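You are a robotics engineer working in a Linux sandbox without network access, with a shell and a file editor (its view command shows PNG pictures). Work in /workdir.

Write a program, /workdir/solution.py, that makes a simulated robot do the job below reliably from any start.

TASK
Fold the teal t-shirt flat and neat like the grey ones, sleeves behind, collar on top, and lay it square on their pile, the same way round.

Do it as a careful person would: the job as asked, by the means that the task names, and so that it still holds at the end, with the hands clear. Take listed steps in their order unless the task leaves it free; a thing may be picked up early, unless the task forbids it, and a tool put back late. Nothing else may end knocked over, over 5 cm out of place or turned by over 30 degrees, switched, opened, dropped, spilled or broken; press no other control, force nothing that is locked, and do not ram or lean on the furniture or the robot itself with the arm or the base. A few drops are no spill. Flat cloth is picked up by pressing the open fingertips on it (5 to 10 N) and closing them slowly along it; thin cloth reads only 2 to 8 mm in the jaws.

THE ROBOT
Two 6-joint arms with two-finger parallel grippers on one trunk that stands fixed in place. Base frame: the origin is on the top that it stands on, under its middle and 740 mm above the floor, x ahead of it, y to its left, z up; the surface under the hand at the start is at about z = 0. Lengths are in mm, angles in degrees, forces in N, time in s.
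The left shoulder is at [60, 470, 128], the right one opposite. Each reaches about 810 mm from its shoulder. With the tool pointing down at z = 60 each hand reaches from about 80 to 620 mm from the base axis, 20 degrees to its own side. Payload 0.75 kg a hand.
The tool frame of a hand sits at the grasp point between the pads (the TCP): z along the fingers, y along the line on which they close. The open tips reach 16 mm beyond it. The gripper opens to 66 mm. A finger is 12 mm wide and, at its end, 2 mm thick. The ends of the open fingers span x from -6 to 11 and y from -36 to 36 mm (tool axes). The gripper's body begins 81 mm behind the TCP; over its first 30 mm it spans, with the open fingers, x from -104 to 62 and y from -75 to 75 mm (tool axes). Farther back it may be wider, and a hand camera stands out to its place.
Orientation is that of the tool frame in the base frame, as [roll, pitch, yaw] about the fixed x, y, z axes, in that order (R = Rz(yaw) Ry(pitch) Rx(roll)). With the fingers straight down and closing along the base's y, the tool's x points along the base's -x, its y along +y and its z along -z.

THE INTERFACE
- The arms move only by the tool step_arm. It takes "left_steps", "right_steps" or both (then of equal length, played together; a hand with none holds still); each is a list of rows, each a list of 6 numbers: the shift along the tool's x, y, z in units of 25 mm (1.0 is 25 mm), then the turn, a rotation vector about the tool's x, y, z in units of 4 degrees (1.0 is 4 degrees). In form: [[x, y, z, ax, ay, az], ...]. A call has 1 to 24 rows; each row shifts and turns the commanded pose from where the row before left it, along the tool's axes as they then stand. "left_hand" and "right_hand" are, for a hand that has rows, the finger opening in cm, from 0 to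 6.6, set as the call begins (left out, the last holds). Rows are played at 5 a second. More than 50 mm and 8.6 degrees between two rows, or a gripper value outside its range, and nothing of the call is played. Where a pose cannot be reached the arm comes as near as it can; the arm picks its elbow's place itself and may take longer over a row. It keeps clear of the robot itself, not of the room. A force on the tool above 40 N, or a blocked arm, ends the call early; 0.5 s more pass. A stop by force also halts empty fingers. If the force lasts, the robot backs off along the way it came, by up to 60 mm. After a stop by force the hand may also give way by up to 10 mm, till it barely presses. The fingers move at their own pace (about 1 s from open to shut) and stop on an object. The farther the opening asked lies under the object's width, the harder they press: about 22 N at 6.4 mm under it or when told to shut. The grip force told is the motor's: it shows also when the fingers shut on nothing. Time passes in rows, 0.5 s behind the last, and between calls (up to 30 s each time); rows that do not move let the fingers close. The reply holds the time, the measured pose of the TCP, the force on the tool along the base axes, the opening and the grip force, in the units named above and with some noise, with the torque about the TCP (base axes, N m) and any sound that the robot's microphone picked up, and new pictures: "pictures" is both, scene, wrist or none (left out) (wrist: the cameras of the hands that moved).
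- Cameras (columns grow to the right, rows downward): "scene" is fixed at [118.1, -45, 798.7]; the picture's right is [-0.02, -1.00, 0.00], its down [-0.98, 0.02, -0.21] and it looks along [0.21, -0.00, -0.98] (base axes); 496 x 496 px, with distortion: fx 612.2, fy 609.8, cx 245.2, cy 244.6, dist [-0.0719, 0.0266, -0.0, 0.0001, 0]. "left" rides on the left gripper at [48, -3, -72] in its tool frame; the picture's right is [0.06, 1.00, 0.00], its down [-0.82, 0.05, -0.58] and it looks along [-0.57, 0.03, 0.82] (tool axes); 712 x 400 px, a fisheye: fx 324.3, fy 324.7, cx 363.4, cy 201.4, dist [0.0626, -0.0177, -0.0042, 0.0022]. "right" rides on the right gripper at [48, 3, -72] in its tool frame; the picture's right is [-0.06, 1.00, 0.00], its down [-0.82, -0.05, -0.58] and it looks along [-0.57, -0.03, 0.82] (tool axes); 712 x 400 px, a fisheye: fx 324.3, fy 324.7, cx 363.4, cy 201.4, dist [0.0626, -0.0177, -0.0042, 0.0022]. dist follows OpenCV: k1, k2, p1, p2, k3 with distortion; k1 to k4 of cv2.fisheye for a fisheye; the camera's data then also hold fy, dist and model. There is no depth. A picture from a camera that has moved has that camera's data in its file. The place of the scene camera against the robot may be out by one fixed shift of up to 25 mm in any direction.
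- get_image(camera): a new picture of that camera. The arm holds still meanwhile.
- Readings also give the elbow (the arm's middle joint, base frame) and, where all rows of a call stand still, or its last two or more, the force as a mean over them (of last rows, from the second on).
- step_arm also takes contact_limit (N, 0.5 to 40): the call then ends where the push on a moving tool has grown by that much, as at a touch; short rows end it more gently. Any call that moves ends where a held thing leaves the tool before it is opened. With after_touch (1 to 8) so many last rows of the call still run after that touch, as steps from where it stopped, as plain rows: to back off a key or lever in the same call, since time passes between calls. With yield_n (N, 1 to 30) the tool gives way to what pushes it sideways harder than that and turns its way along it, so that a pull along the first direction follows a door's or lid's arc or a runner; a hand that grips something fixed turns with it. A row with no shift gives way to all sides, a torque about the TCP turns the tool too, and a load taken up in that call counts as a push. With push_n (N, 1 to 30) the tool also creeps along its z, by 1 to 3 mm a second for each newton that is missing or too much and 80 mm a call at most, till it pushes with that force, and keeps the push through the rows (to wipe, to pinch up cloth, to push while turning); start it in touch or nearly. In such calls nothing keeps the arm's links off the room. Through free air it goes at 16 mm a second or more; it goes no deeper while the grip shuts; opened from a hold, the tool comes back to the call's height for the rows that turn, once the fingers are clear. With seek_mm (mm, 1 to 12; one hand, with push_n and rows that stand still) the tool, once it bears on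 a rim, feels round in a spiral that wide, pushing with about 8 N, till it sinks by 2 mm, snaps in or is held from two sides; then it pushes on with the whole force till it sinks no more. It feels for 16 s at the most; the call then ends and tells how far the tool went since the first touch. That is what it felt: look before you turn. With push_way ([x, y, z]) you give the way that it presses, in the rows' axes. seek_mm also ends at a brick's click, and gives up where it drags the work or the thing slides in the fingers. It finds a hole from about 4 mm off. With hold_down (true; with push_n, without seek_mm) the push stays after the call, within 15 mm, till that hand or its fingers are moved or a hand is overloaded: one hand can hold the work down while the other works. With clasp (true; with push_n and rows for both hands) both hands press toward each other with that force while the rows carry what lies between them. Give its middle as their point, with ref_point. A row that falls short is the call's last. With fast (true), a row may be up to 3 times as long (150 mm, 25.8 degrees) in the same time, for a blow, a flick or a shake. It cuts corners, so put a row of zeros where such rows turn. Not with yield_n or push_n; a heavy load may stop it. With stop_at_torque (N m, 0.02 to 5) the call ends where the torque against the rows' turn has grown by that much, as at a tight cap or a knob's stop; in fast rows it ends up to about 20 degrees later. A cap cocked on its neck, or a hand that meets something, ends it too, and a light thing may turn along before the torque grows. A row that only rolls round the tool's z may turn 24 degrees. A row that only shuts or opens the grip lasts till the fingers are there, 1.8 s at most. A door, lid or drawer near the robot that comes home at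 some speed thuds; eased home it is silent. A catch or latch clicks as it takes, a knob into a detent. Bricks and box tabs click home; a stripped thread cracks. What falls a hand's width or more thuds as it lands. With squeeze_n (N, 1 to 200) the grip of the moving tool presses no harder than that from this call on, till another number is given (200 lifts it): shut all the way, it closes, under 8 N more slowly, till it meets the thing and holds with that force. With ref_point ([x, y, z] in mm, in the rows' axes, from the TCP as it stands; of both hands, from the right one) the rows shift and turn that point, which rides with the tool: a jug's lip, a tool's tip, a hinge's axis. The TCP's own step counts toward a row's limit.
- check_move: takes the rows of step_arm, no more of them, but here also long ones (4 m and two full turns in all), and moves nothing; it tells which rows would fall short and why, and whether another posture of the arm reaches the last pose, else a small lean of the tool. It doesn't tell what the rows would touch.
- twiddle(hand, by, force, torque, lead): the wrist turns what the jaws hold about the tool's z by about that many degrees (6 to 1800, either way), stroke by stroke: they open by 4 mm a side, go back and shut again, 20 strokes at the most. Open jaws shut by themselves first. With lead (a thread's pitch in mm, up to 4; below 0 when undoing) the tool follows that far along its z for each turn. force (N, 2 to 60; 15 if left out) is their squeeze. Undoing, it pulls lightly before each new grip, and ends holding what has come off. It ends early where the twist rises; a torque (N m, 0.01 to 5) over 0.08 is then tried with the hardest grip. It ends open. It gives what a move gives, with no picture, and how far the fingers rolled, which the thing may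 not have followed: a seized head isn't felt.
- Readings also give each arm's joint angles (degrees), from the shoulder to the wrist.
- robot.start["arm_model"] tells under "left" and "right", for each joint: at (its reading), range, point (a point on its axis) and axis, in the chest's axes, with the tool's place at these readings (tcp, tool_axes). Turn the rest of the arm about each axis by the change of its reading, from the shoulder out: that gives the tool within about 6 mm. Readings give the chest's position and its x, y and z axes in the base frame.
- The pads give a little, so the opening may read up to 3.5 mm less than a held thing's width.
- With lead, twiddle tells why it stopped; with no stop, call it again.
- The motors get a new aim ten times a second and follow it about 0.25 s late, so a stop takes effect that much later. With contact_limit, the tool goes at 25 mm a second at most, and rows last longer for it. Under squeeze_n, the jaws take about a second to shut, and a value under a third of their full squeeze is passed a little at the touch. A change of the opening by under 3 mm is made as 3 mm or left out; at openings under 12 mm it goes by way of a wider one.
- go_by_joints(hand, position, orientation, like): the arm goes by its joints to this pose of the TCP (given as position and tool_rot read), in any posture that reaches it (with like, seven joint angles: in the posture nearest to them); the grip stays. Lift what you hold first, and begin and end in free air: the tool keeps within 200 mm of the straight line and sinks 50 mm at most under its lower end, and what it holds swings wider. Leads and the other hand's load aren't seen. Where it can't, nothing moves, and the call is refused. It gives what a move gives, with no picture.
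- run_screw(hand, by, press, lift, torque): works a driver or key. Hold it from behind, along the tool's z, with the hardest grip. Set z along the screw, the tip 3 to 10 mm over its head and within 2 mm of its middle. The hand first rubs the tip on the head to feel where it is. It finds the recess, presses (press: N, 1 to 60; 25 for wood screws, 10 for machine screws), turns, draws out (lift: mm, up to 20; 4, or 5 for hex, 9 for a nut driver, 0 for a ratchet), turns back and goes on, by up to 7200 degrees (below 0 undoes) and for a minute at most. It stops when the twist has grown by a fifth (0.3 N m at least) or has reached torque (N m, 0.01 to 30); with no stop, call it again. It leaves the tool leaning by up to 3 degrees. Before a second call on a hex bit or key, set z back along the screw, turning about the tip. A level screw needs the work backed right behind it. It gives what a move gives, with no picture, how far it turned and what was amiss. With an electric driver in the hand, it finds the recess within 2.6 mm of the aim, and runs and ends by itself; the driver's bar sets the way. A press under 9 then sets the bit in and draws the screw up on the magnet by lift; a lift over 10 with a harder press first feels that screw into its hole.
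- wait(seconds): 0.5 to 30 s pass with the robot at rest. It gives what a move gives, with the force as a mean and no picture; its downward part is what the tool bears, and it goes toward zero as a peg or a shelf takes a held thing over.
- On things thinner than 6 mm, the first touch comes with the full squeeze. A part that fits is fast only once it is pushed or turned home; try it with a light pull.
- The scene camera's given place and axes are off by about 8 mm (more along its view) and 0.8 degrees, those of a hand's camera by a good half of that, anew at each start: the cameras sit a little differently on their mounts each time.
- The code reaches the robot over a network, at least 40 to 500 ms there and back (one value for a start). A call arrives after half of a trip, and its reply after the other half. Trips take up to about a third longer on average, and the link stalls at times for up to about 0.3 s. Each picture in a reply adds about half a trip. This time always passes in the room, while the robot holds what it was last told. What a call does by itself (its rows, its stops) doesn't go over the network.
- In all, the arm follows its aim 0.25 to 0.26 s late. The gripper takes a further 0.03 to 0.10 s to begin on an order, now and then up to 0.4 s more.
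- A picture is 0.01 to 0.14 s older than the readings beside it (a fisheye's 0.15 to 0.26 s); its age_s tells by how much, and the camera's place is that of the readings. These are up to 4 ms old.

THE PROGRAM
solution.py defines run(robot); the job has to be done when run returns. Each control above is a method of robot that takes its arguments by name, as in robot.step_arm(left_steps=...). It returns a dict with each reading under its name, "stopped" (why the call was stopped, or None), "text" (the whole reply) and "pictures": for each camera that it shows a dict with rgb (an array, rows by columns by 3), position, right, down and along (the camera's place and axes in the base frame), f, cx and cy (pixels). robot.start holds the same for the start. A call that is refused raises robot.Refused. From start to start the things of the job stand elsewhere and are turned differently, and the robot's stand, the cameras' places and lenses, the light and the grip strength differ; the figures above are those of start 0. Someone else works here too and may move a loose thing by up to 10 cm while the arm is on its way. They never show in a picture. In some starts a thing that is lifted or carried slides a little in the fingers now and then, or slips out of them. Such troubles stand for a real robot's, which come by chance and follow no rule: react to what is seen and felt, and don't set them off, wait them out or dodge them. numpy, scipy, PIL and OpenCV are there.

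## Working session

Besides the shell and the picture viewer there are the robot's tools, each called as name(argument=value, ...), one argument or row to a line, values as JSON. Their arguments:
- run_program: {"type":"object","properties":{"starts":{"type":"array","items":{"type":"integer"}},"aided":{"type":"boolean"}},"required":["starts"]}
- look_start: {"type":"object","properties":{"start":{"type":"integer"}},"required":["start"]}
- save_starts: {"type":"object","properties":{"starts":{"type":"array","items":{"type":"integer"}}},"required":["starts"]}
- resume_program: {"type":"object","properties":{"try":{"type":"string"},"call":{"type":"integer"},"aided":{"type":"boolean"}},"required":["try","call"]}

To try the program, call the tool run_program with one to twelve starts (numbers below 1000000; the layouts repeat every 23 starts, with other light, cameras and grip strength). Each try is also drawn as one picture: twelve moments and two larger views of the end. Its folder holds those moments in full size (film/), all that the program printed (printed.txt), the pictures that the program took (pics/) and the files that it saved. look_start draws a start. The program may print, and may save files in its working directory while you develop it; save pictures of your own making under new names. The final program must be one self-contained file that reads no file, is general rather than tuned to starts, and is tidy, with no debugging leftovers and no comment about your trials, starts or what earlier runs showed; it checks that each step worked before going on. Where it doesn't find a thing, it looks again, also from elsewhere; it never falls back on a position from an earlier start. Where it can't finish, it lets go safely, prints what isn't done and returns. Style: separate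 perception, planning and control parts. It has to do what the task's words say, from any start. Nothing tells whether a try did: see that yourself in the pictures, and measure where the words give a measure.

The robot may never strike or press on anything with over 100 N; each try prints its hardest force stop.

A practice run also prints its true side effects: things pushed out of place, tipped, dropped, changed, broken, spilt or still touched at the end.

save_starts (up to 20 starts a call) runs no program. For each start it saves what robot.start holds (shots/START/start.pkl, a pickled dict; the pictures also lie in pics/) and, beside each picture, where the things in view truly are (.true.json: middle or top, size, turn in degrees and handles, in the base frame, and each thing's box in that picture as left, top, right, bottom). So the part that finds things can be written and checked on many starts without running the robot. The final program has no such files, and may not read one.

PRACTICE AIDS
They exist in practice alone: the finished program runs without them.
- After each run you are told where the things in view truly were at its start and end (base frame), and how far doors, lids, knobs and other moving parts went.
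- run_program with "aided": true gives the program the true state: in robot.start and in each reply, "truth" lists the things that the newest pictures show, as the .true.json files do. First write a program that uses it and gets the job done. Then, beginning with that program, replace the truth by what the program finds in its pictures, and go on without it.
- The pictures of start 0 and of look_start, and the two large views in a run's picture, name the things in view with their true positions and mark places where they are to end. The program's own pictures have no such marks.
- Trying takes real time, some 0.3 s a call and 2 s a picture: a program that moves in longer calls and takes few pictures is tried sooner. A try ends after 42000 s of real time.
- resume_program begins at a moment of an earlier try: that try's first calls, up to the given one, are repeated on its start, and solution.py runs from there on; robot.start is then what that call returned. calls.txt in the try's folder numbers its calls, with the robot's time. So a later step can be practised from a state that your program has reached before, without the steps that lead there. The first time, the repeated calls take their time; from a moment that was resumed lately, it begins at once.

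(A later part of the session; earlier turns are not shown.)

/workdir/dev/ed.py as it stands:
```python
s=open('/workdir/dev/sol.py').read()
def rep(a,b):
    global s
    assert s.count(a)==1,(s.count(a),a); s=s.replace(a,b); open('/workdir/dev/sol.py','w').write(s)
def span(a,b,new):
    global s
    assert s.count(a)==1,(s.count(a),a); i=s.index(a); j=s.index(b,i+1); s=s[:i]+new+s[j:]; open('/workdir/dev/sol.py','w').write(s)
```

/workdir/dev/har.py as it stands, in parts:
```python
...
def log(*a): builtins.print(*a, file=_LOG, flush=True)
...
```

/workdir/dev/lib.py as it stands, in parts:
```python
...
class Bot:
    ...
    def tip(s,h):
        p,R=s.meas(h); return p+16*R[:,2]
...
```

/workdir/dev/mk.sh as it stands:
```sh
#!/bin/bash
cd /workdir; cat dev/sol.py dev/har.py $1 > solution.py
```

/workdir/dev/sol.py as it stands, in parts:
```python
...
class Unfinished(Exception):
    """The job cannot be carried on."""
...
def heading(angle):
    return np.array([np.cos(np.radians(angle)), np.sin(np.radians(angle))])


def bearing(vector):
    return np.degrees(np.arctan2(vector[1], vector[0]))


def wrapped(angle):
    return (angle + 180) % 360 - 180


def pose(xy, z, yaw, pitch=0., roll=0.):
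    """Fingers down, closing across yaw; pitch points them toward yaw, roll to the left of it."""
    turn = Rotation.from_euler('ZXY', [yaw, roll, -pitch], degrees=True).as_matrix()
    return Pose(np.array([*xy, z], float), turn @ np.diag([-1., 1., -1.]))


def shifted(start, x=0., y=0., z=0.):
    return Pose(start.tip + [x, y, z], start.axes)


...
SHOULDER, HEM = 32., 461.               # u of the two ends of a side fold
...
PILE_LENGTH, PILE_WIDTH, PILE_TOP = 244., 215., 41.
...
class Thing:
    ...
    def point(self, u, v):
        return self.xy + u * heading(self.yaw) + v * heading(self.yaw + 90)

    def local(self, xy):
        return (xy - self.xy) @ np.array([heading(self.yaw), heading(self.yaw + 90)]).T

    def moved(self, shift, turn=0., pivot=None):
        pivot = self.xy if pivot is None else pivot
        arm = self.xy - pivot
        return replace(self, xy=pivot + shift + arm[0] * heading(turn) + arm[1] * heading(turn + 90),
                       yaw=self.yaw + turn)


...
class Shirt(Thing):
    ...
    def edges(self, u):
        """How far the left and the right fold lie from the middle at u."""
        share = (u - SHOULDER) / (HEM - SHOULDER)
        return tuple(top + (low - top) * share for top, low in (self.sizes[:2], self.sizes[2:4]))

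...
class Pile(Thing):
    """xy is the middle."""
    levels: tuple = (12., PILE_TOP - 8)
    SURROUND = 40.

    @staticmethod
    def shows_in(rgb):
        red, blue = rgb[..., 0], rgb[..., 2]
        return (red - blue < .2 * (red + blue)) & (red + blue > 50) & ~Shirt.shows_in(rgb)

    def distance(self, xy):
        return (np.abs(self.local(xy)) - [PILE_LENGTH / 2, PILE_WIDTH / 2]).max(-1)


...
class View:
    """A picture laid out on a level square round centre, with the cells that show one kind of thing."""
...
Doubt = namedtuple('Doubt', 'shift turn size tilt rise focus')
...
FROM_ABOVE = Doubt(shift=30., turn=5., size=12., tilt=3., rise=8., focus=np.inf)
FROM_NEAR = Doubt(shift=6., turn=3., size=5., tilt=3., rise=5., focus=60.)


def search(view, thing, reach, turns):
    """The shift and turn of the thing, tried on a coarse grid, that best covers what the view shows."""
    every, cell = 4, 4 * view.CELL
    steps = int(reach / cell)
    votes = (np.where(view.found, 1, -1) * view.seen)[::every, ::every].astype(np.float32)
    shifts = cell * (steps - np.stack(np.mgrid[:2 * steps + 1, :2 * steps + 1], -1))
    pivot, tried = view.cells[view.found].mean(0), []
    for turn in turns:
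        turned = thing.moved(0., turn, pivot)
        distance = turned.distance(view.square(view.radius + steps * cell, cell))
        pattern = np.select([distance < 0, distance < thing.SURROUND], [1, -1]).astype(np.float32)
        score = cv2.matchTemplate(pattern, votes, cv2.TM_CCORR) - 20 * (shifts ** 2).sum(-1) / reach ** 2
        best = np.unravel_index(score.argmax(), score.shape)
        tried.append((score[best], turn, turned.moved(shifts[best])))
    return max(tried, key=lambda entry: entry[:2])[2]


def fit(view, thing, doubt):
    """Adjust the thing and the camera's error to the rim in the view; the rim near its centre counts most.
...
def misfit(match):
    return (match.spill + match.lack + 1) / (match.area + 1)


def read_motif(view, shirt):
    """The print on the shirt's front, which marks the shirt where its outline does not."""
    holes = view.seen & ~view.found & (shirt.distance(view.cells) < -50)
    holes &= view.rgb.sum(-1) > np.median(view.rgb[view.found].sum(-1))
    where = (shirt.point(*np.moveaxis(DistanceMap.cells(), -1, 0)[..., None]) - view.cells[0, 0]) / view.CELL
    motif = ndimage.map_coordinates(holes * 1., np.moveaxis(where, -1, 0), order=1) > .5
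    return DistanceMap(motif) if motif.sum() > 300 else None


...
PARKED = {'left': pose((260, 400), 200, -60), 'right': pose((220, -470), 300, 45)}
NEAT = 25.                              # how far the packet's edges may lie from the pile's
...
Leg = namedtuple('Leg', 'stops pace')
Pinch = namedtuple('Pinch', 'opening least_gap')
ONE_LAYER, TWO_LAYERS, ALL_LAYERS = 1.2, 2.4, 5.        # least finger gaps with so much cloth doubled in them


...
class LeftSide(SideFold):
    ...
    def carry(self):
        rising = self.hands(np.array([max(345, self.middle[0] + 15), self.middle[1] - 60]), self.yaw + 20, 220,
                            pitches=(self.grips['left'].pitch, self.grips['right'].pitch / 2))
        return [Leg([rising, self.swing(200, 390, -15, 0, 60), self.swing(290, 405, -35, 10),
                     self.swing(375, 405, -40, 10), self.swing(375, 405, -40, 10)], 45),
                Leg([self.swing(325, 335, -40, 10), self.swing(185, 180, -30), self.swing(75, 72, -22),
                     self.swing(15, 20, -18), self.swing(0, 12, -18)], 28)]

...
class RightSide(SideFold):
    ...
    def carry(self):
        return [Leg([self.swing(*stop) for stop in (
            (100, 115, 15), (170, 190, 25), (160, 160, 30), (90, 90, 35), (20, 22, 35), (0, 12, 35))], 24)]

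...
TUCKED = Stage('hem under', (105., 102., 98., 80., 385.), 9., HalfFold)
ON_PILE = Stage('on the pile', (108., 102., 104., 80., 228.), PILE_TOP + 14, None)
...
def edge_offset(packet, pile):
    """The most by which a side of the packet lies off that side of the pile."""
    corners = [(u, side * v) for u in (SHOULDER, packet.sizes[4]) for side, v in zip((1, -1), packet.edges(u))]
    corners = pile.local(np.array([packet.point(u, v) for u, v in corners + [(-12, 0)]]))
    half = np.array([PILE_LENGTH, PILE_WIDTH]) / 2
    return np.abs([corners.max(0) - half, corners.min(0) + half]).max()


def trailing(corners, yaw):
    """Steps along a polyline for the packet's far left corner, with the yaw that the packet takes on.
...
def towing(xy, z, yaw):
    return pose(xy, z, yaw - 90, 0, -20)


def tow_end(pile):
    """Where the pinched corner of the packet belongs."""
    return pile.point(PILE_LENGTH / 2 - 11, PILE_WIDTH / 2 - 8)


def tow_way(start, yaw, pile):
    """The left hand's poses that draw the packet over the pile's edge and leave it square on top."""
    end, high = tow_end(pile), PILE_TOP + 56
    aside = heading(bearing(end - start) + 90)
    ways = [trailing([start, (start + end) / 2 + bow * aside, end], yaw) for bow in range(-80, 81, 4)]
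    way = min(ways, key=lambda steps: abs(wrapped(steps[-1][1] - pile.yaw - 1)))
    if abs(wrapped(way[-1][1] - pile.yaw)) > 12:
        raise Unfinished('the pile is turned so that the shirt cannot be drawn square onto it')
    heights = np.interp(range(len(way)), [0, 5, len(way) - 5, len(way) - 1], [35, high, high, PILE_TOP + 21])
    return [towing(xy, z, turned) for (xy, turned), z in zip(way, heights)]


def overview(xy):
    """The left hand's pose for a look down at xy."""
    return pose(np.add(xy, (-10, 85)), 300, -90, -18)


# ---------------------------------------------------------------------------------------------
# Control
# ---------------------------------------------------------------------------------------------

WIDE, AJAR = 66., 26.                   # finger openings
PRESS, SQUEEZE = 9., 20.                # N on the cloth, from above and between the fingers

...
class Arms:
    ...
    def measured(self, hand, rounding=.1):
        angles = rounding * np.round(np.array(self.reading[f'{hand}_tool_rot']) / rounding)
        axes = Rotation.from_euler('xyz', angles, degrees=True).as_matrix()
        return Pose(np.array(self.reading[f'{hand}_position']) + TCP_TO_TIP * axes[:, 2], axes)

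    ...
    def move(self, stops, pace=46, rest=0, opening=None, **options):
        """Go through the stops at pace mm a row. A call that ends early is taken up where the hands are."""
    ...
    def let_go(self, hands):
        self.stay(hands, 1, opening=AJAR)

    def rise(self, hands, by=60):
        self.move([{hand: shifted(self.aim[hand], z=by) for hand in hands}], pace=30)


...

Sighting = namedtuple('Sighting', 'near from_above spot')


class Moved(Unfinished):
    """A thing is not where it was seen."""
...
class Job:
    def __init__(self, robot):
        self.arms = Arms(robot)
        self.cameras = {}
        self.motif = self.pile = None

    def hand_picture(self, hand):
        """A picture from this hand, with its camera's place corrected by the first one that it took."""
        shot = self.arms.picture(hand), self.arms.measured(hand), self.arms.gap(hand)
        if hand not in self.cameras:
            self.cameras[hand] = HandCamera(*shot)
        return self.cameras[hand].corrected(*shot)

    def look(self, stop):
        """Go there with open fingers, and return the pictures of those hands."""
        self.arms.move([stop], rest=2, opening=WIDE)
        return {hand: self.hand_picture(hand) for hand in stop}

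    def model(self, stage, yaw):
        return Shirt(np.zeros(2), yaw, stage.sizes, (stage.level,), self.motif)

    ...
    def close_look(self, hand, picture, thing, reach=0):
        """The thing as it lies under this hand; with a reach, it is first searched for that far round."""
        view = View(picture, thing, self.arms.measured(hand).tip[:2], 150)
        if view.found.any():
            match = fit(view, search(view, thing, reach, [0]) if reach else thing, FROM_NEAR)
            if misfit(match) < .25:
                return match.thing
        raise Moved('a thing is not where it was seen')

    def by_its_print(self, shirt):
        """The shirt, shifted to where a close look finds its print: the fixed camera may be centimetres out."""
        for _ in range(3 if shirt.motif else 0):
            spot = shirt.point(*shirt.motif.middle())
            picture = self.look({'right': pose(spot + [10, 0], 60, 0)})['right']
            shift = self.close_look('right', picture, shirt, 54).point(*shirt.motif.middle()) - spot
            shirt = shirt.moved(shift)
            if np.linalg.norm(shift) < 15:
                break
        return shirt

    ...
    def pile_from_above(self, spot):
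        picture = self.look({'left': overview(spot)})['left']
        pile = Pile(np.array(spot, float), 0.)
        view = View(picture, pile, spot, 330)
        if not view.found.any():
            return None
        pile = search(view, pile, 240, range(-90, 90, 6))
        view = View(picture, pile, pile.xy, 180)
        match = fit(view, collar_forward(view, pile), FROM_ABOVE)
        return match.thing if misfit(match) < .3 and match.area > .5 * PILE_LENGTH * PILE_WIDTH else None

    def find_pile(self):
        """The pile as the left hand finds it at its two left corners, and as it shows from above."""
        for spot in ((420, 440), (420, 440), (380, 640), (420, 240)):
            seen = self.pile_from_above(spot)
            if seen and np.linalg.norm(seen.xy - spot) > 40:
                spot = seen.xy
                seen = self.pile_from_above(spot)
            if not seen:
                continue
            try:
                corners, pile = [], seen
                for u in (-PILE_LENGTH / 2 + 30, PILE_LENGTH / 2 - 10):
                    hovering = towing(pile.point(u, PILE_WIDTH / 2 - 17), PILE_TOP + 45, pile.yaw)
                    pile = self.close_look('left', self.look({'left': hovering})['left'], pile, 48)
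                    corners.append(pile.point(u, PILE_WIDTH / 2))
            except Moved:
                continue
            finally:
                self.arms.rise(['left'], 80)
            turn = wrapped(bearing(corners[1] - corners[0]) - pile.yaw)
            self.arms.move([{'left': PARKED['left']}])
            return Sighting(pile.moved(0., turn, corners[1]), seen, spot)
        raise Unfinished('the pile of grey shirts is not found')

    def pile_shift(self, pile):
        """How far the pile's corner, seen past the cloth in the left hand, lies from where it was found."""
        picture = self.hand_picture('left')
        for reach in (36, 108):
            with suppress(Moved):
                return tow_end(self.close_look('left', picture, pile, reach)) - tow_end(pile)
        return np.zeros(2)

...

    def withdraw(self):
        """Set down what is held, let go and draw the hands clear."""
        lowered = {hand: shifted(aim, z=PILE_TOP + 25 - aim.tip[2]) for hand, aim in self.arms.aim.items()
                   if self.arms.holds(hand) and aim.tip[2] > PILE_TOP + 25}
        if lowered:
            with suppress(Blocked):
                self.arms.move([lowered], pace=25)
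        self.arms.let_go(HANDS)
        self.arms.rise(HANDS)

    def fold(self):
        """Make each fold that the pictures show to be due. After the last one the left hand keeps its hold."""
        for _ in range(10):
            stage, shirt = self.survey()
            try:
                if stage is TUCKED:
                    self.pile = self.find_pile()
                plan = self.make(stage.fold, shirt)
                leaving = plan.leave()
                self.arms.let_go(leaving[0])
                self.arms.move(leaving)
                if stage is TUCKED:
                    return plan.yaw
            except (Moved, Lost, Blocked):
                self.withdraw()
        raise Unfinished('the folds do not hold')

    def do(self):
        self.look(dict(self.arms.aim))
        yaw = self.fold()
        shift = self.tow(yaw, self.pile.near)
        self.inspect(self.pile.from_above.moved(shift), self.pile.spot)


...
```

View /workdir/tmp/a.png

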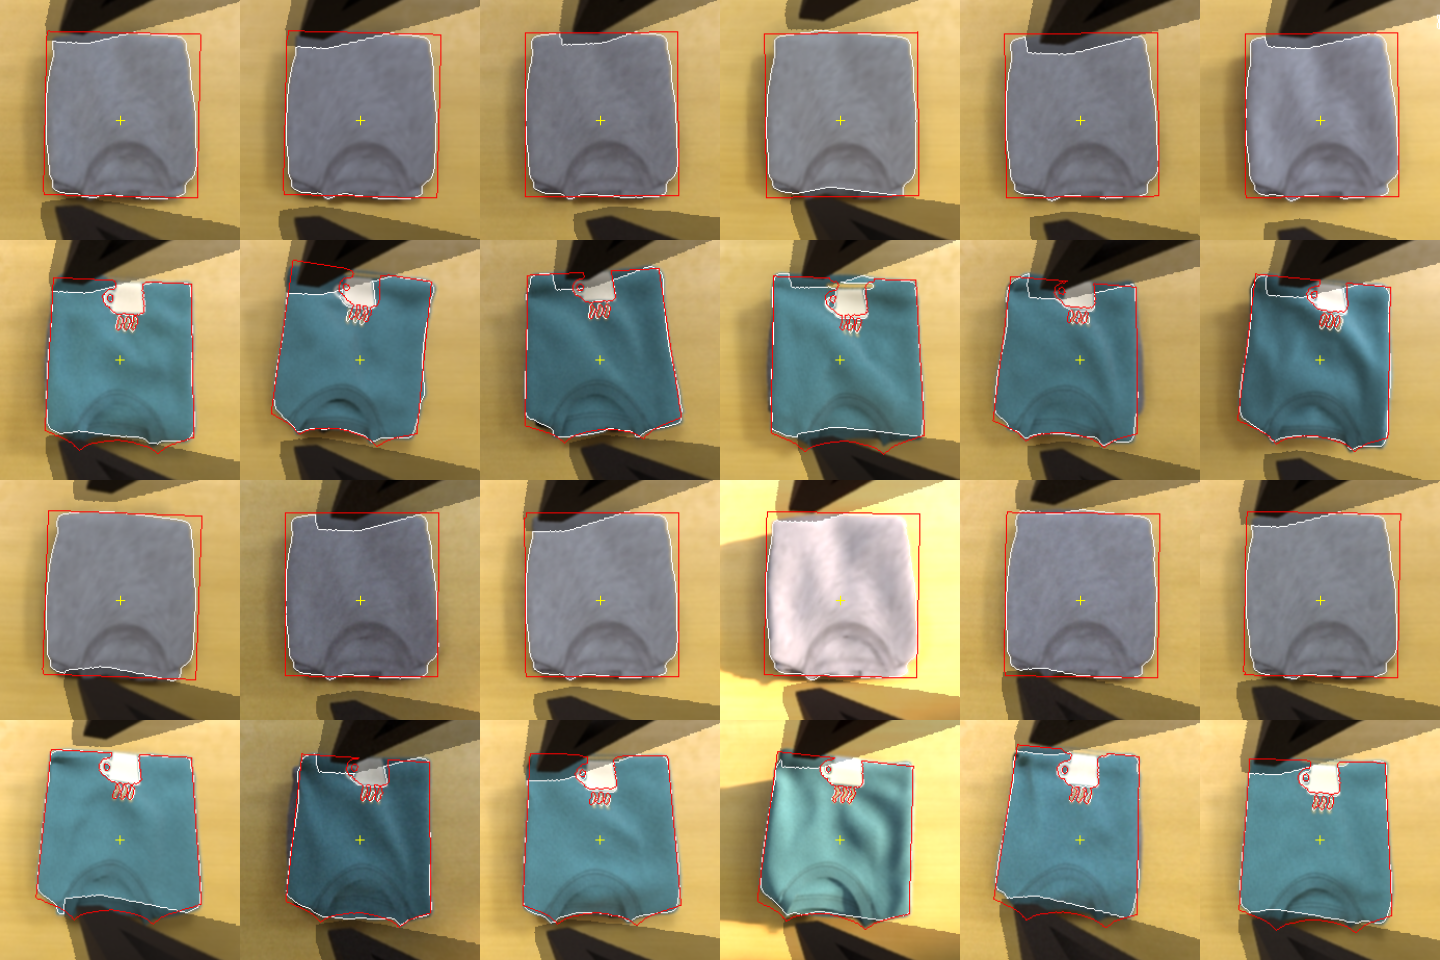

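```bash
cd /workdir && PYTHONPATH=dev python3 - <<'E'
from ed import *
rep('''    SURROUND = 40.

''','''    SURROUND = 40.
    COLLAR = 14.                        # how far the collar's tips stand out of its outline

''')
rep('''        return (np.abs(self.local(xy)) - [PILE_LENGTH / 2, PILE_WIDTH / 2]).max(-1)
''','''        offsets = np.abs(self.local(xy) - [self.COLLAR / 2, 0])
        return (offsets - [(PILE_LENGTH - self.COLLAR) / 2, PILE_WIDTH / 2]).max(-1)
''')
rep('''tilt=3., rise=5., focus=60.)
''','''tilt=3., rise=5., focus=60.)
ALIGNED = Doubt(shift=30., turn=5., size=8., tilt=.1, rise=1., focus=80.)
''')
rep('''that best covers what the view shows."""
''','''that best covers what the view shows."""
    if not view.found.any():
        return thing
''')
rep('''def read_motif(view, shirt):''','''def aligned(picture, turn):
    return {**picture, **{axis: turn.as_matrix() @ picture[axis] for axis in ('right', 'down', 'along')}}


def camera_turn(picture, pile):
    """The turn of a hand's camera, whose axes read some degrees off, that shows the pile at its known place."""
    turn = Rotation.identity()
    for reach in (120, 24, 12):
        view = View(aligned(picture, turn), pile, pile.xy, 160 + reach)
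        match = fit(view, search(view, pile, reach, range(-12, 13, 6)), ALIGNED)
        rays = [[np.append(thing.point(u, v), view.z) - view.eye for u in (-115, 115) for v in (-115, 115)]
                for thing in (pile, match.thing)]
        turn = Rotation.align_vectors(*rays)[0] * turn
    return turn if misfit(match) < .3 else None


def read_motif(view, shirt):''')
rep('''Pinch = namedtuple('Pinch', 'opening least_gap')
''','''Pinch = namedtuple('Pinch', 'opening least_gap')
Tow = namedtuple('Tow', 'xy z yaw')     # the packet's pinched corner, and the packet's yaw
''')
span('def tow_way(start, yaw, pile):','def overview(xy):','''def tow_way(start, pile, skew=0.):
    """The steps that draw the packet over the pile's edge, on a way so bowed that it ends square on top."""
    end = tow_end(pile)
    middle, aside = (start.xy + end) / 2, np.linalg.norm(end - start.xy) * heading(bearing(end - start.xy) + 90)
    ways = [trailing([start.xy, middle + bow * aside, end], start.yaw) for bow in np.linspace(-.25, .25, 51)]
    way = min(ways, key=lambda steps: abs(wrapped(steps[-1][1] + skew - pile.yaw - 2)))
    if abs(wrapped(way[-1][1] - pile.yaw)) > 12:
        raise Unfinished('the pile is turned so that the shirt cannot be drawn square onto it')
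    return [Tow(xy, min(start.z + 12.5 * step, PILE_TOP + 56, PILE_TOP + 12 + 9 * (len(way) - step)), yaw)
            for step, (xy, yaw) in enumerate(way)]


def tow_skew(packet, at):
    """How far the packet is turned beyond the planned yaw, by where the middle of its shoulders trails the hand."""
    usual_angle, lasting_share = 24.5, .75
    left, right = packet.edges(SHOULDER)
    angle = bearing(at.xy - packet.point(SHOULDER, (left - right) / 2)) - at.yaw
    return np.clip(lasting_share * wrapped(angle - usual_angle), -6, 6)


''')
rep('''    return pose(np.add(xy, (-10, 85)), 300, -90, -18)
''','''    return pose(np.add(xy, (-10, 85)), 300, -90, -18)


def lookouts(pile):
    """From where the left hand sees the pile's top, and the right hand the pile with the way up to it."""
    x, y = pile.xy
    back = max(190, y - 170)
    return {'left': overview(pile.xy), 'right': pose((x - 135, y - back), 265, -90, -bearing((265, back + 185)))}
''')
rep("Sighting = namedtuple('Sighting', 'near from_above spot')\n\n\n","")
rep('''        self.cameras = {}
''','''        self.cameras, self.turns = {}, {}
''')
span('''        if view.found.any():
            match = fit(view, search(view, thing, reach''','    def by_its_print','''        match = fit(view, search(view, thing, reach, [0]) if reach else thing, FROM_NEAR)
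        if misfit(match) >= .25:
            raise Moved('a thing is not where it was seen')
        return match.thing

''')
rep('''        view = View(picture, pile, spot, 330)
        if not view.found.any():
            return None
        pile = search(view, pile, 240, range(-90, 90, 6))
''','''        pile = search(View(picture, pile, spot, 330), pile, 240, range(-90, 90, 6))
''')
span('    def find_pile(self):','    def pile_shift','''    def by_its_corners(self, pile):
        """The pile as close looks of the left hand find it at its two left corners."""
        corners = []
        try:
            for u in (-PILE_LENGTH / 2 + 30, PILE_LENGTH / 2 - 10):
                hovering = towing(pile.point(u, PILE_WIDTH / 2 - 17), PILE_TOP + 45, pile.yaw)
                pile = self.close_look('left', self.look({'left': hovering})['left'], pile, 48)
                corners.append(pile.point(u, PILE_WIDTH / 2))
        finally:
            self.arms.rise(['left'], 80)
        return pile.moved(0., wrapped(bearing(corners[1] - corners[0]) - pile.yaw), corners[1])

    def find_pile(self):
        """Find the pile, and align both hands' cameras by it at their lookouts."""
        for spot in ((420, 440), (420, 440), (380, 640), (420, 240)):
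            seen = self.pile_from_above(spot)
            if seen and np.linalg.norm(seen.xy - spot) > 40:
                seen = self.pile_from_above(seen.xy)
            if not seen:
                continue
            with suppress(Moved):
                self.pile = self.by_its_corners(seen)
                self.turns = {hand: camera_turn(picture, self.pile)
                              for hand, picture in self.look(lookouts(self.pile)).items()}
                self.arms.move([PARKED])
                if all(turn is not None for turn in self.turns.values()):
                    return
        raise Unfinished('the pile of grey shirts is not found')

    def from_lookout(self, hand):
        return aligned(self.look({hand: lookouts(self.pile)[hand]})[hand], self.turns[hand])

    def seen_skew(self, at):
        """The packet's skew in tow, by the right hand's look at its collar end, which still lies on the table."""
        packet = replace(self.model(ON_PILE, at.yaw), levels=(TUCKED.level,))
        packet = packet.moved(at.xy - packet.point(195, 75))
        view = View(self.from_lookout('right'), packet, packet.xy, 150)
        match = fit(view, search(view, packet, 48, range(-12, 13, 6)), ALIGNED)
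        return tow_skew(match.thing, at) if misfit(match) < .15 else 0.

''')
span('    def pile_shift(self, pile):','    def withdraw','''    def pile_shift(self):
        """How far the pile's corner, seen past the cloth in the left hand, lies from where it was found."""
        picture = self.hand_picture('left')
        for reach in (36, 108):
            with suppress(Moved):
                return tow_end(self.close_look('left', picture, self.pile, reach)) - tow_end(self.pile)
        return np.zeros(2)

    def tow(self, yaw):
        """The left hand, which holds the packet's corner, draws it onto the pile. Returns how far the pile gave way.

        The way is planned anew as the packet begins to climb. Where the top grey shirt slides along a little,
        the packet is laid between it and the rest of the pile.
        """
        way = tow_way(Tow(self.arms.measured('left').tip[:2], 35., yaw), self.pile)[:-9]
        if not way:
            raise Unfinished('the pile is too near for the shirt to be drawn onto it')
        self.carry([{'left': towing(*step)} for step in way], 30)
        skew = self.seen_skew(way[-1]._replace(xy=self.arms.measured('left').tip[:2]))
        way = tow_way(way[-1], self.pile, skew)
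        self.carry([{'left': towing(*step)} for step in way[:-2]], 30)
        shift = self.pile_shift()
        self.arms.move([{'left': shifted(towing(*way[-1]), *(shift - np.clip(shift / 3, -6, 6)))}], pace=20)
        self.arms.let_go(['left'])
        self.arms.move([{'left': shifted(self.arms.aim['left'], x=10, z=70)}], pace=30)
        return shift

    def inspect(self, pile):
        """Compare the packet's outline with the pile's."""
        packet = self.model(ON_PILE, pile.yaw)
        packet = packet.moved(pile.xy - packet.point(ON_PILE.sizes[4] / 2, 0))
        view = View(self.from_lookout('left'), packet, pile.xy, 240)
        if not view.found.any():
            raise Unfinished('the shirt is not seen on the pile')
        match = fit(view, search(view, packet, 100, range(-30, 31, 6)), ALIGNED._replace(focus=np.inf))
        if misfit(match) > .05:
            raise Unfinished('the shirt lies on the pile, but is not folded square')
        if (offset := edge_offset(match.thing, pile)) > NEAT:
            raise Unfinished(f"the shirt lies on the pile, but {offset:.0f} mm off the pile's edge")

''')
rep("self.pile = self.find_pile()","self.find_pile()")
rep('''        shift = self.tow(yaw, self.pile.near)
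        self.inspect(self.pile.from_above.moved(shift), self.pile.spot)
''','''        shift = self.tow(yaw)
        self.inspect(self.pile.moved(shift))
''')
E
cat > dev/x_skew.py <<'E'

_ts = tow_skew
def tow_skew(packet, at):
    s = _ts(packet, at); log(f'SKEW {s:.1f}'); log('STATION 9'); return s
_tw = tow_way
def tow_way(start, pile, skew=0.):
    w = _tw(start, pile, skew); log('WAY', [[*s.xy.round().tolist(), float(s.z), round(float(s.yaw), 1)] for s in w], 'START', start.xy.round().tolist(), round(start.yaw, 1), 'PILE', pile.xy.round(1).tolist(), round(pile.yaw, 1)); return w
_insp = Job.inspect
def _inspect(self, *a):
    try: _insp(self, *a)
    finally: self.hand_picture('right'); log('STATION', -1)
Job.inspect = _inspect
E
dev/mk.sh dev/x_skew.py; for s in 12 22 20; do S=$s python3 dev/fake.py 2>&1 | grep -v "true uv\|NEAR" > tmp/f.txt; grep -A14 "find_pile/look" tmp/f.txt | cut -c1-200 | head -16; grep -A30 ^WAY tmp/f.txt | cut -c1-330| grep -v "hand_picture\|let_go"; done; python3 -m pyflakes dev/sol.py
```

```text
[80] find_pile/look 21 t=111.4 rt=9 | l [413 439 311] F=[ 0 -1  0] gap=66.0 gf=0.0 sl=-0.0 M=0.02 | r [293 165 277] F=[ 1 -1  0] gap=66.0 gf=0.1 sl=1.7 M=-0.06
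[81] hand_picture/picture get_image t=111.4 rt=9
[82] hand_picture/picture get_image t=111.4 rt=9
    FIT 33 Pile xy=[415. 341.] yaw=-0.3 sizes=[] spill=0 lack=0 area=49766 mis=0.000
    FIT 34 Pile xy=[426. 353.] yaw=0.6 sizes=[] spill=0 lack=0 area=49702 mis=0.000
    FIT 35 Pile xy=[427. 355.] yaw=0.9 sizes=[] spill=0 lack=0 area=49662 mis=0.000
    FIT 36 Pile xy=[420. 324.] yaw=-2.5 sizes=[] spill=0 lack=333 area=33892 mis=0.010
    FIT 37 Pile xy=[424. 359.] yaw=2.2 sizes=[] spill=0 lack=0 area=34996 mis=0.000
    FIT 38 Pile xy=[427. 355.] yaw=0.8 sizes=[] spill=0 lack=0 area=35078 mis=0.000
[83] fold/find_pile 18 t=115.6 rt=9 | l [256 400 211] F=[ 0 -1  0] gap=66.0 gf=0.0 sl=-0.0 M=0.00 | r [ 221 -470  312] F=[ 1 -1  0] gap=66.0 gf=0.1 sl=0.0 M=0.06
[84] by_its_print/look 12 t=118.6 rt=9 | r [ 233 -117   72] F=[ 1 -1  0] gap=66.0 gf=0.1 sl=-0.0 M=0.01
[85] hand_picture/picture get_image t=118.6 rt=10
    FIT 39 Shirt xy=[ 258. -329.] yaw=92.7 sizes=[103, 102, 95, 76, 380] spill=0 lack=0 area=23537 mis=0.000
[86] by_its_print/look 3 t=119.8 rt=10 | r [ 258 -128   72] F=[ 1 -1  0] gap=66.0 gf=0.1 sl=-0.0 M=0.01
[87] hand_picture/picture get_image t=119.8 rt=10
WAY [[196.0, 223.0, 35.0, 84.8], [213.0, 232.0, 47.5, 77.0], [230.0, 242.0, 60.0, 69.3], [248.0, 252.0, 72.5, 61.7], [265.0, 261.0, 85.0, 54.4], [282.0, 271.0, 97.0, 47.5], [299.0, 281.0, 97.0, 41.1], [316.0, 291.0, 97.0, 35.2], [333.0, 300.0, 97.0, 29.8], [350.0, 310.0, 97.0, 24.9], [368.0, 320.0, 97.0, 20.5], [383.0, 332.0, 97
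[104] tow/carry 15 t=150.6 rt=10 | l [395 344 109] F=[ 0 -1  0] gap=6.6 gf=0.0 sl=-19.6 M=0.01
[105] from_lookout/look 21 t=155.4 rt=10 | r [293 165 277] F=[ 1 -1  0] gap=66.0 gf=0.1 sl=1.7 M=-0.06
    FIT 43 Shirt xy=[227. 221.] yaw=15.2 sizes=[108, 102, 104, 80, 228] spill=0 lack=27742 area=31340 mis=0.885
WAY [[414.0, 357.0, 97.0, 13.0], [429.0, 369.0, 97.0, 11.1], [444.0, 382.0, 97.0, 9.4], [460.0, 394.0, 97.0, 7.9], [475.0, 406.0, 97.0, 6.6], [491.0, 419.0, 89.0, 5.5], [506.0, 431.0, 80.0, 4.5], [521.0, 443.0, 71.0, 3.7], [537.0, 456.0, 62.0, 2.9]] START [398.0, 345.0] 15.2 PILE [427.1, 354.5] 0.8
[107] tow/carry 7 t=157.4 rt=10 | l [503 431  92] F=[ 0 -1  0] gap=6.6 gf=0.0 sl=-19.6 M=0.02
    FIT 44 Pile xy=[425. 357.] yaw=-0.3 sizes=[] spill=0 lack=0 area=10832 mis=0.000
[109] tow 3 t=158.6 rt=11 | l [534 455  74] F=[ 0 -1  0] gap=6.6 gf=0.0 sl=-19.6 M=0.02
[111] tow 3 t=160.6 rt=11 | l [544 455 144] F=[ 0 -1  0] gap=26.0 gf=0.0 sl=-9.5 M=0.02
[112] from_lookout/look 7 t=162.6 rt=11 | l [414 439 311] F=[ 0 -1  0] gap=66.0 gf=0.0 sl=-0.0 M=0.02
    FIT 45 Shirt xy=[317. 354.] yaw=0.8 sizes=[109, 102, 103, 80, 224] spill=0 lack=0 area=40556 mis=0.000
    OFFSET 8 neck [-110.    1.] yaw 0.0
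STATION -1
The shirt is folded and lies on the pile.
[80] find_pile/look 20 t=110.4 rt=9 | l [414 589 311] F=[1 0 0] gap=66.0 gf=0.0 sl=0.0 M=0.02 | r [294 170 277] F=[0 0 0] gap=66.0 gf=0.1 sl=0.0 M=-0.04
[81] hand_picture/picture get_image t=110.4 rt=9
[82] hand_picture/picture get_image t=110.4 rt=9
    FIT 33 Pile xy=[415. 491.] yaw=-0.2 sizes=[] spill=0 lack=0 area=49813 mis=0.000
    FIT 34 Pile xy=[427. 503.] yaw=0.4 sizes=[] spill=0 lack=0 area=49676 mis=0.000
    FIT 35 Pile xy=[428. 505.] yaw=0.7 sizes=[] spill=0 lack=0 area=49597 mis=0.000
    FIT 36 Pile xy=[421. 455.] yaw=-4.1 sizes=[] spill=0 lack=810 area=46782 mis=0.017
    FIT 37 Pile xy=[426. 513.] yaw=4.4 sizes=[] spill=0 lack=0 area=52045 mis=0.000
    FIT 38 Pile xy=[428. 505.] yaw=0.2 sizes=[] spill=0 lack=0 area=52074 mis=0.000
[83] fold/find_pile 18 t=114.6 rt=10 | l [256 400 211] F=[1 0 0] gap=66.0 gf=0.0 sl=0.0 M=0.01 | r [ 221 -470  312] F=[0 0 0] gap=66.0 gf=0.1 sl=0.0 M=0.03
[84] by_its_print/look 12 t=117.6 rt=10 | r [ 232 -111   72] F=[0 0 0] gap=66.0 gf=0.1 sl=0.0 M=-0.02
[85] hand_picture/picture get_image t=117.6 rt=10
    FIT 39 Shirt xy=[ 258. -329.] yaw=93.1 sizes=[103, 101, 95, 76, 379] spill=0 lack=0 area=23612 mis=0.000
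[86] by_its_print/look 3 t=118.8 rt=10 | r [ 258 -124   72] F=[0 0 0] gap=66.0 gf=0.1 sl=0.0 M=-0.02
[87] hand_picture/picture get_image t=118.8 rt=10
WAY [[190.0, 230.0, 35.0, 85.0], [201.0, 246.0, 47.5, 77.8], [212.0, 263.0, 60.0, 71.1], [223.0, 280.0, 72.5, 64.8], [234.0, 296.0, 85.0, 59.2], [245.0, 313.0, 97.0, 54.0], [256.0, 330.0, 97.0, 49.4], [267.0, 346.0, 97.0, 45.2], [278.0, 363.0, 97.0, 41.6], [289.0, 380.0, 97.0, 38.3], [300.0, 396.0, 97.0, 35.5], [311.0, 413.0, 97
[104] tow/carry 20 t=150.8 rt=10 | l [394 494 108] F=[1 0 0] gap=6.6 gf=0.0 sl=-19.6 M=0.01
[105] from_lookout/look 20 t=155.4 rt=10 | r [294 170 277] F=[0 0 0] gap=66.0 gf=0.1 sl=0.0 M=-0.04
    FIT 43 Shirt xy=[226. 370.] yaw=15.2 sizes=[108, 102, 104, 80, 228] spill=0 lack=27742 area=31345 mis=0.885
WAY [[413.0, 506.0, 97.0, 13.0], [429.0, 519.0, 97.0, 11.0], [444.0, 531.0, 97.0, 9.3], [460.0, 543.0, 97.0, 7.8], [475.0, 556.0, 97.0, 6.4], [491.0, 568.0, 89.0, 5.3], [507.0, 581.0, 80.0, 4.3], [522.0, 593.0, 71.0, 3.4], [538.0, 605.0, 62.0, 2.6]] START [397.0, 494.0] 15.2 PILE [428.2, 504.5] 0.7
[107] tow/carry 7 t=157.4 rt=11 | l [503 580  91] F=[1 0 0] gap=6.6 gf=0.0 sl=-19.6 M=0.02
    FIT 44 Pile xy=[426. 507.] yaw=-0.5 sizes=[] spill=0 lack=0 area=10881 mis=0.000
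[109] tow 3 t=158.6 rt=11 | l [535 605  73] F=[1 0 0] gap=6.6 gf=0.0 sl=-18.7 M=0.02
[111] tow 3 t=160.6 rt=11 | l [545 605 143] F=[1 0 0] gap=26.0 gf=0.0 sl=-4.9 M=0.02
[112] from_lookout/look 7 t=162.6 rt=11 | l [415 589 311] F=[1 0 0] gap=66.0 gf=0.0 sl=0.0 M=0.02
    FIT 45 Shirt xy=[317. 504.] yaw=0.8 sizes=[109, 102, 103, 80, 225] spill=0 lack=0 area=40496 mis=0.000
    OFFSET 8 neck [-111.    1.] yaw 0.0
STATION -1
The shirt is folded and lies on the pile.
[80] find_pile/look 20 t=109.8 rt=9 | l [363 489 311] F=[0 0 0] gap=66.0 gf=0.1 sl=0.0 M=-0.03 | r [244 170 277] F=[0 0 0] gap=66.0 gf=0.1 sl=-0.0 M=0.04
[81] hand_picture/picture get_image t=109.8 rt=9
[82] hand_picture/picture get_image t=109.8 rt=9
    FIT 33 Pile xy=[365. 391.] yaw=-0.2 sizes=[] spill=0 lack=0 area=49594 mis=0.000
    FIT 34 Pile xy=[377. 403.] yaw=0.9 sizes=[] spill=0 lack=0 area=49540 mis=0.000
    FIT 35 Pile xy=[377. 404.] yaw=0.9 sizes=[] spill=0 lack=0 area=49455 mis=0.000
    FIT 36 Pile xy=[369. 369.] yaw=-3.1 sizes=[] spill=0 lack=412 area=40588 mis=0.010
    FIT 37 Pile xy=[375. 410.] yaw=2.8 sizes=[] spill=0 lack=0 area=42662 mis=0.000
    FIT 38 Pile xy=[378. 404.] yaw=1.0 sizes=[] spill=0 lack=0 area=42770 mis=0.000
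[83] fold/find_pile 18 t=114.0 rt=9 | l [256 400 211] F=[0 0 0] gap=66.0 gf=0.1 sl=0.0 M=-0.02 | r [ 221 -470  312] F=[0 0 0] gap=66.0 gf=0.1 sl=0.0 M=-0.01
[84] by_its_print/look 12 t=117.0 rt=9 | r [ 232 -117   72] F=[0 0 0] gap=66.0 gf=0.1 sl=0.0 M=-0.00
[85] hand_picture/picture get_image t=117.0 rt=10
    FIT 39 Shirt xy=[ 255. -328.] yaw=92.7 sizes=[101, 98, 97, 78, 377] spill=0 lack=0 area=23607 mis=0.000
[86] by_its_print/look 3 t=118.2 rt=10 | r [ 258 -126   72] F=[0 0 0] gap=66.0 gf=0.1 sl=0.0 M=0.00
[87] hand_picture/picture get_image t=118.2 rt=10
WAY [[190.0, 230.0, 35.0, 85.1], [202.0, 245.0, 47.5, 77.8], [214.0, 261.0, 60.0, 71.0], [226.0, 276.0, 72.5, 64.6], [238.0, 292.0, 85.0, 58.6], [250.0, 307.0, 97.0, 53.2], [262.0, 323.0, 97.0, 48.4], [273.0, 338.0, 97.0, 44.0], [285.0, 354.0, 97.0, 40.1], [297.0, 369.0, 97.0, 36.6], [309.0, 385.0, 97.0, 33.5], [325.0, 396.0, 97
[104] tow/carry 15 t=149.4 rt=10 | l [338 407 109] F=[0 0 0] gap=6.6 gf=0.1 sl=-19.6 M=-0.02
[105] from_lookout/look 20 t=154.0 rt=10 | r [243 170 277] F=[0 0 0] gap=66.0 gf=0.1 sl=-0.0 M=0.04
    FIT 43 Shirt xy=[192. 257.] yaw=24.5 sizes=[108, 102, 104, 80, 228] spill=0 lack=27866 area=31390 mis=0.888
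WAY [[358.0, 417.0, 97.0, 20.6], [374.0, 428.0, 97.0, 17.1], [391.0, 439.0, 97.0, 14.1], [407.0, 449.0, 97.0, 11.4], [423.0, 460.0, 97.0, 9.1], [439.0, 472.0, 89.0, 7.3], [455.0, 483.0, 80.0, 5.7], [471.0, 494.0, 71.0, 4.3], [487.0, 506.0, 62.0, 3.0]] START [341.0, 407.0] 24.5 PILE [377.3, 404.5] 0.9
[107] tow/carry 7 t=156.0 rt=10 | l [452 483  92] F=[0 0 0] gap=6.6 gf=0.1 sl=-19.6 M=-0.03
    FIT 44 Pile xy=[377. 406.] yaw=0.1 sizes=[] spill=0 lack=0 area=10775 mis=0.000
[109] tow 3 t=157.2 rt=11 | l [484 506  74] F=[0 0 0] gap=6.6 gf=0.1 sl=-19.6 M=-0.03
[111] tow 3 t=159.2 rt=11 | l [494 506 144] F=[0 0 0] gap=26.0 gf=0.1 sl=-19.6 M=-0.03
[112] from_lookout/look 7 t=161.2 rt=11 | l [364 489 311] F=[0 0 0] gap=66.0 gf=0.1 sl=0.0 M=-0.03
    FIT 45 Shirt xy=[268. 407.] yaw=0.9 sizes=[106, 98, 106, 82, 223] spill=0 lack=0 area=40178 mis=0.000
    OFFSET 9 neck [-111.    3.] yaw -0.0
STATION -1
The shirt is folded and lies on the pile.
python3.13: No module named pyflakes
```

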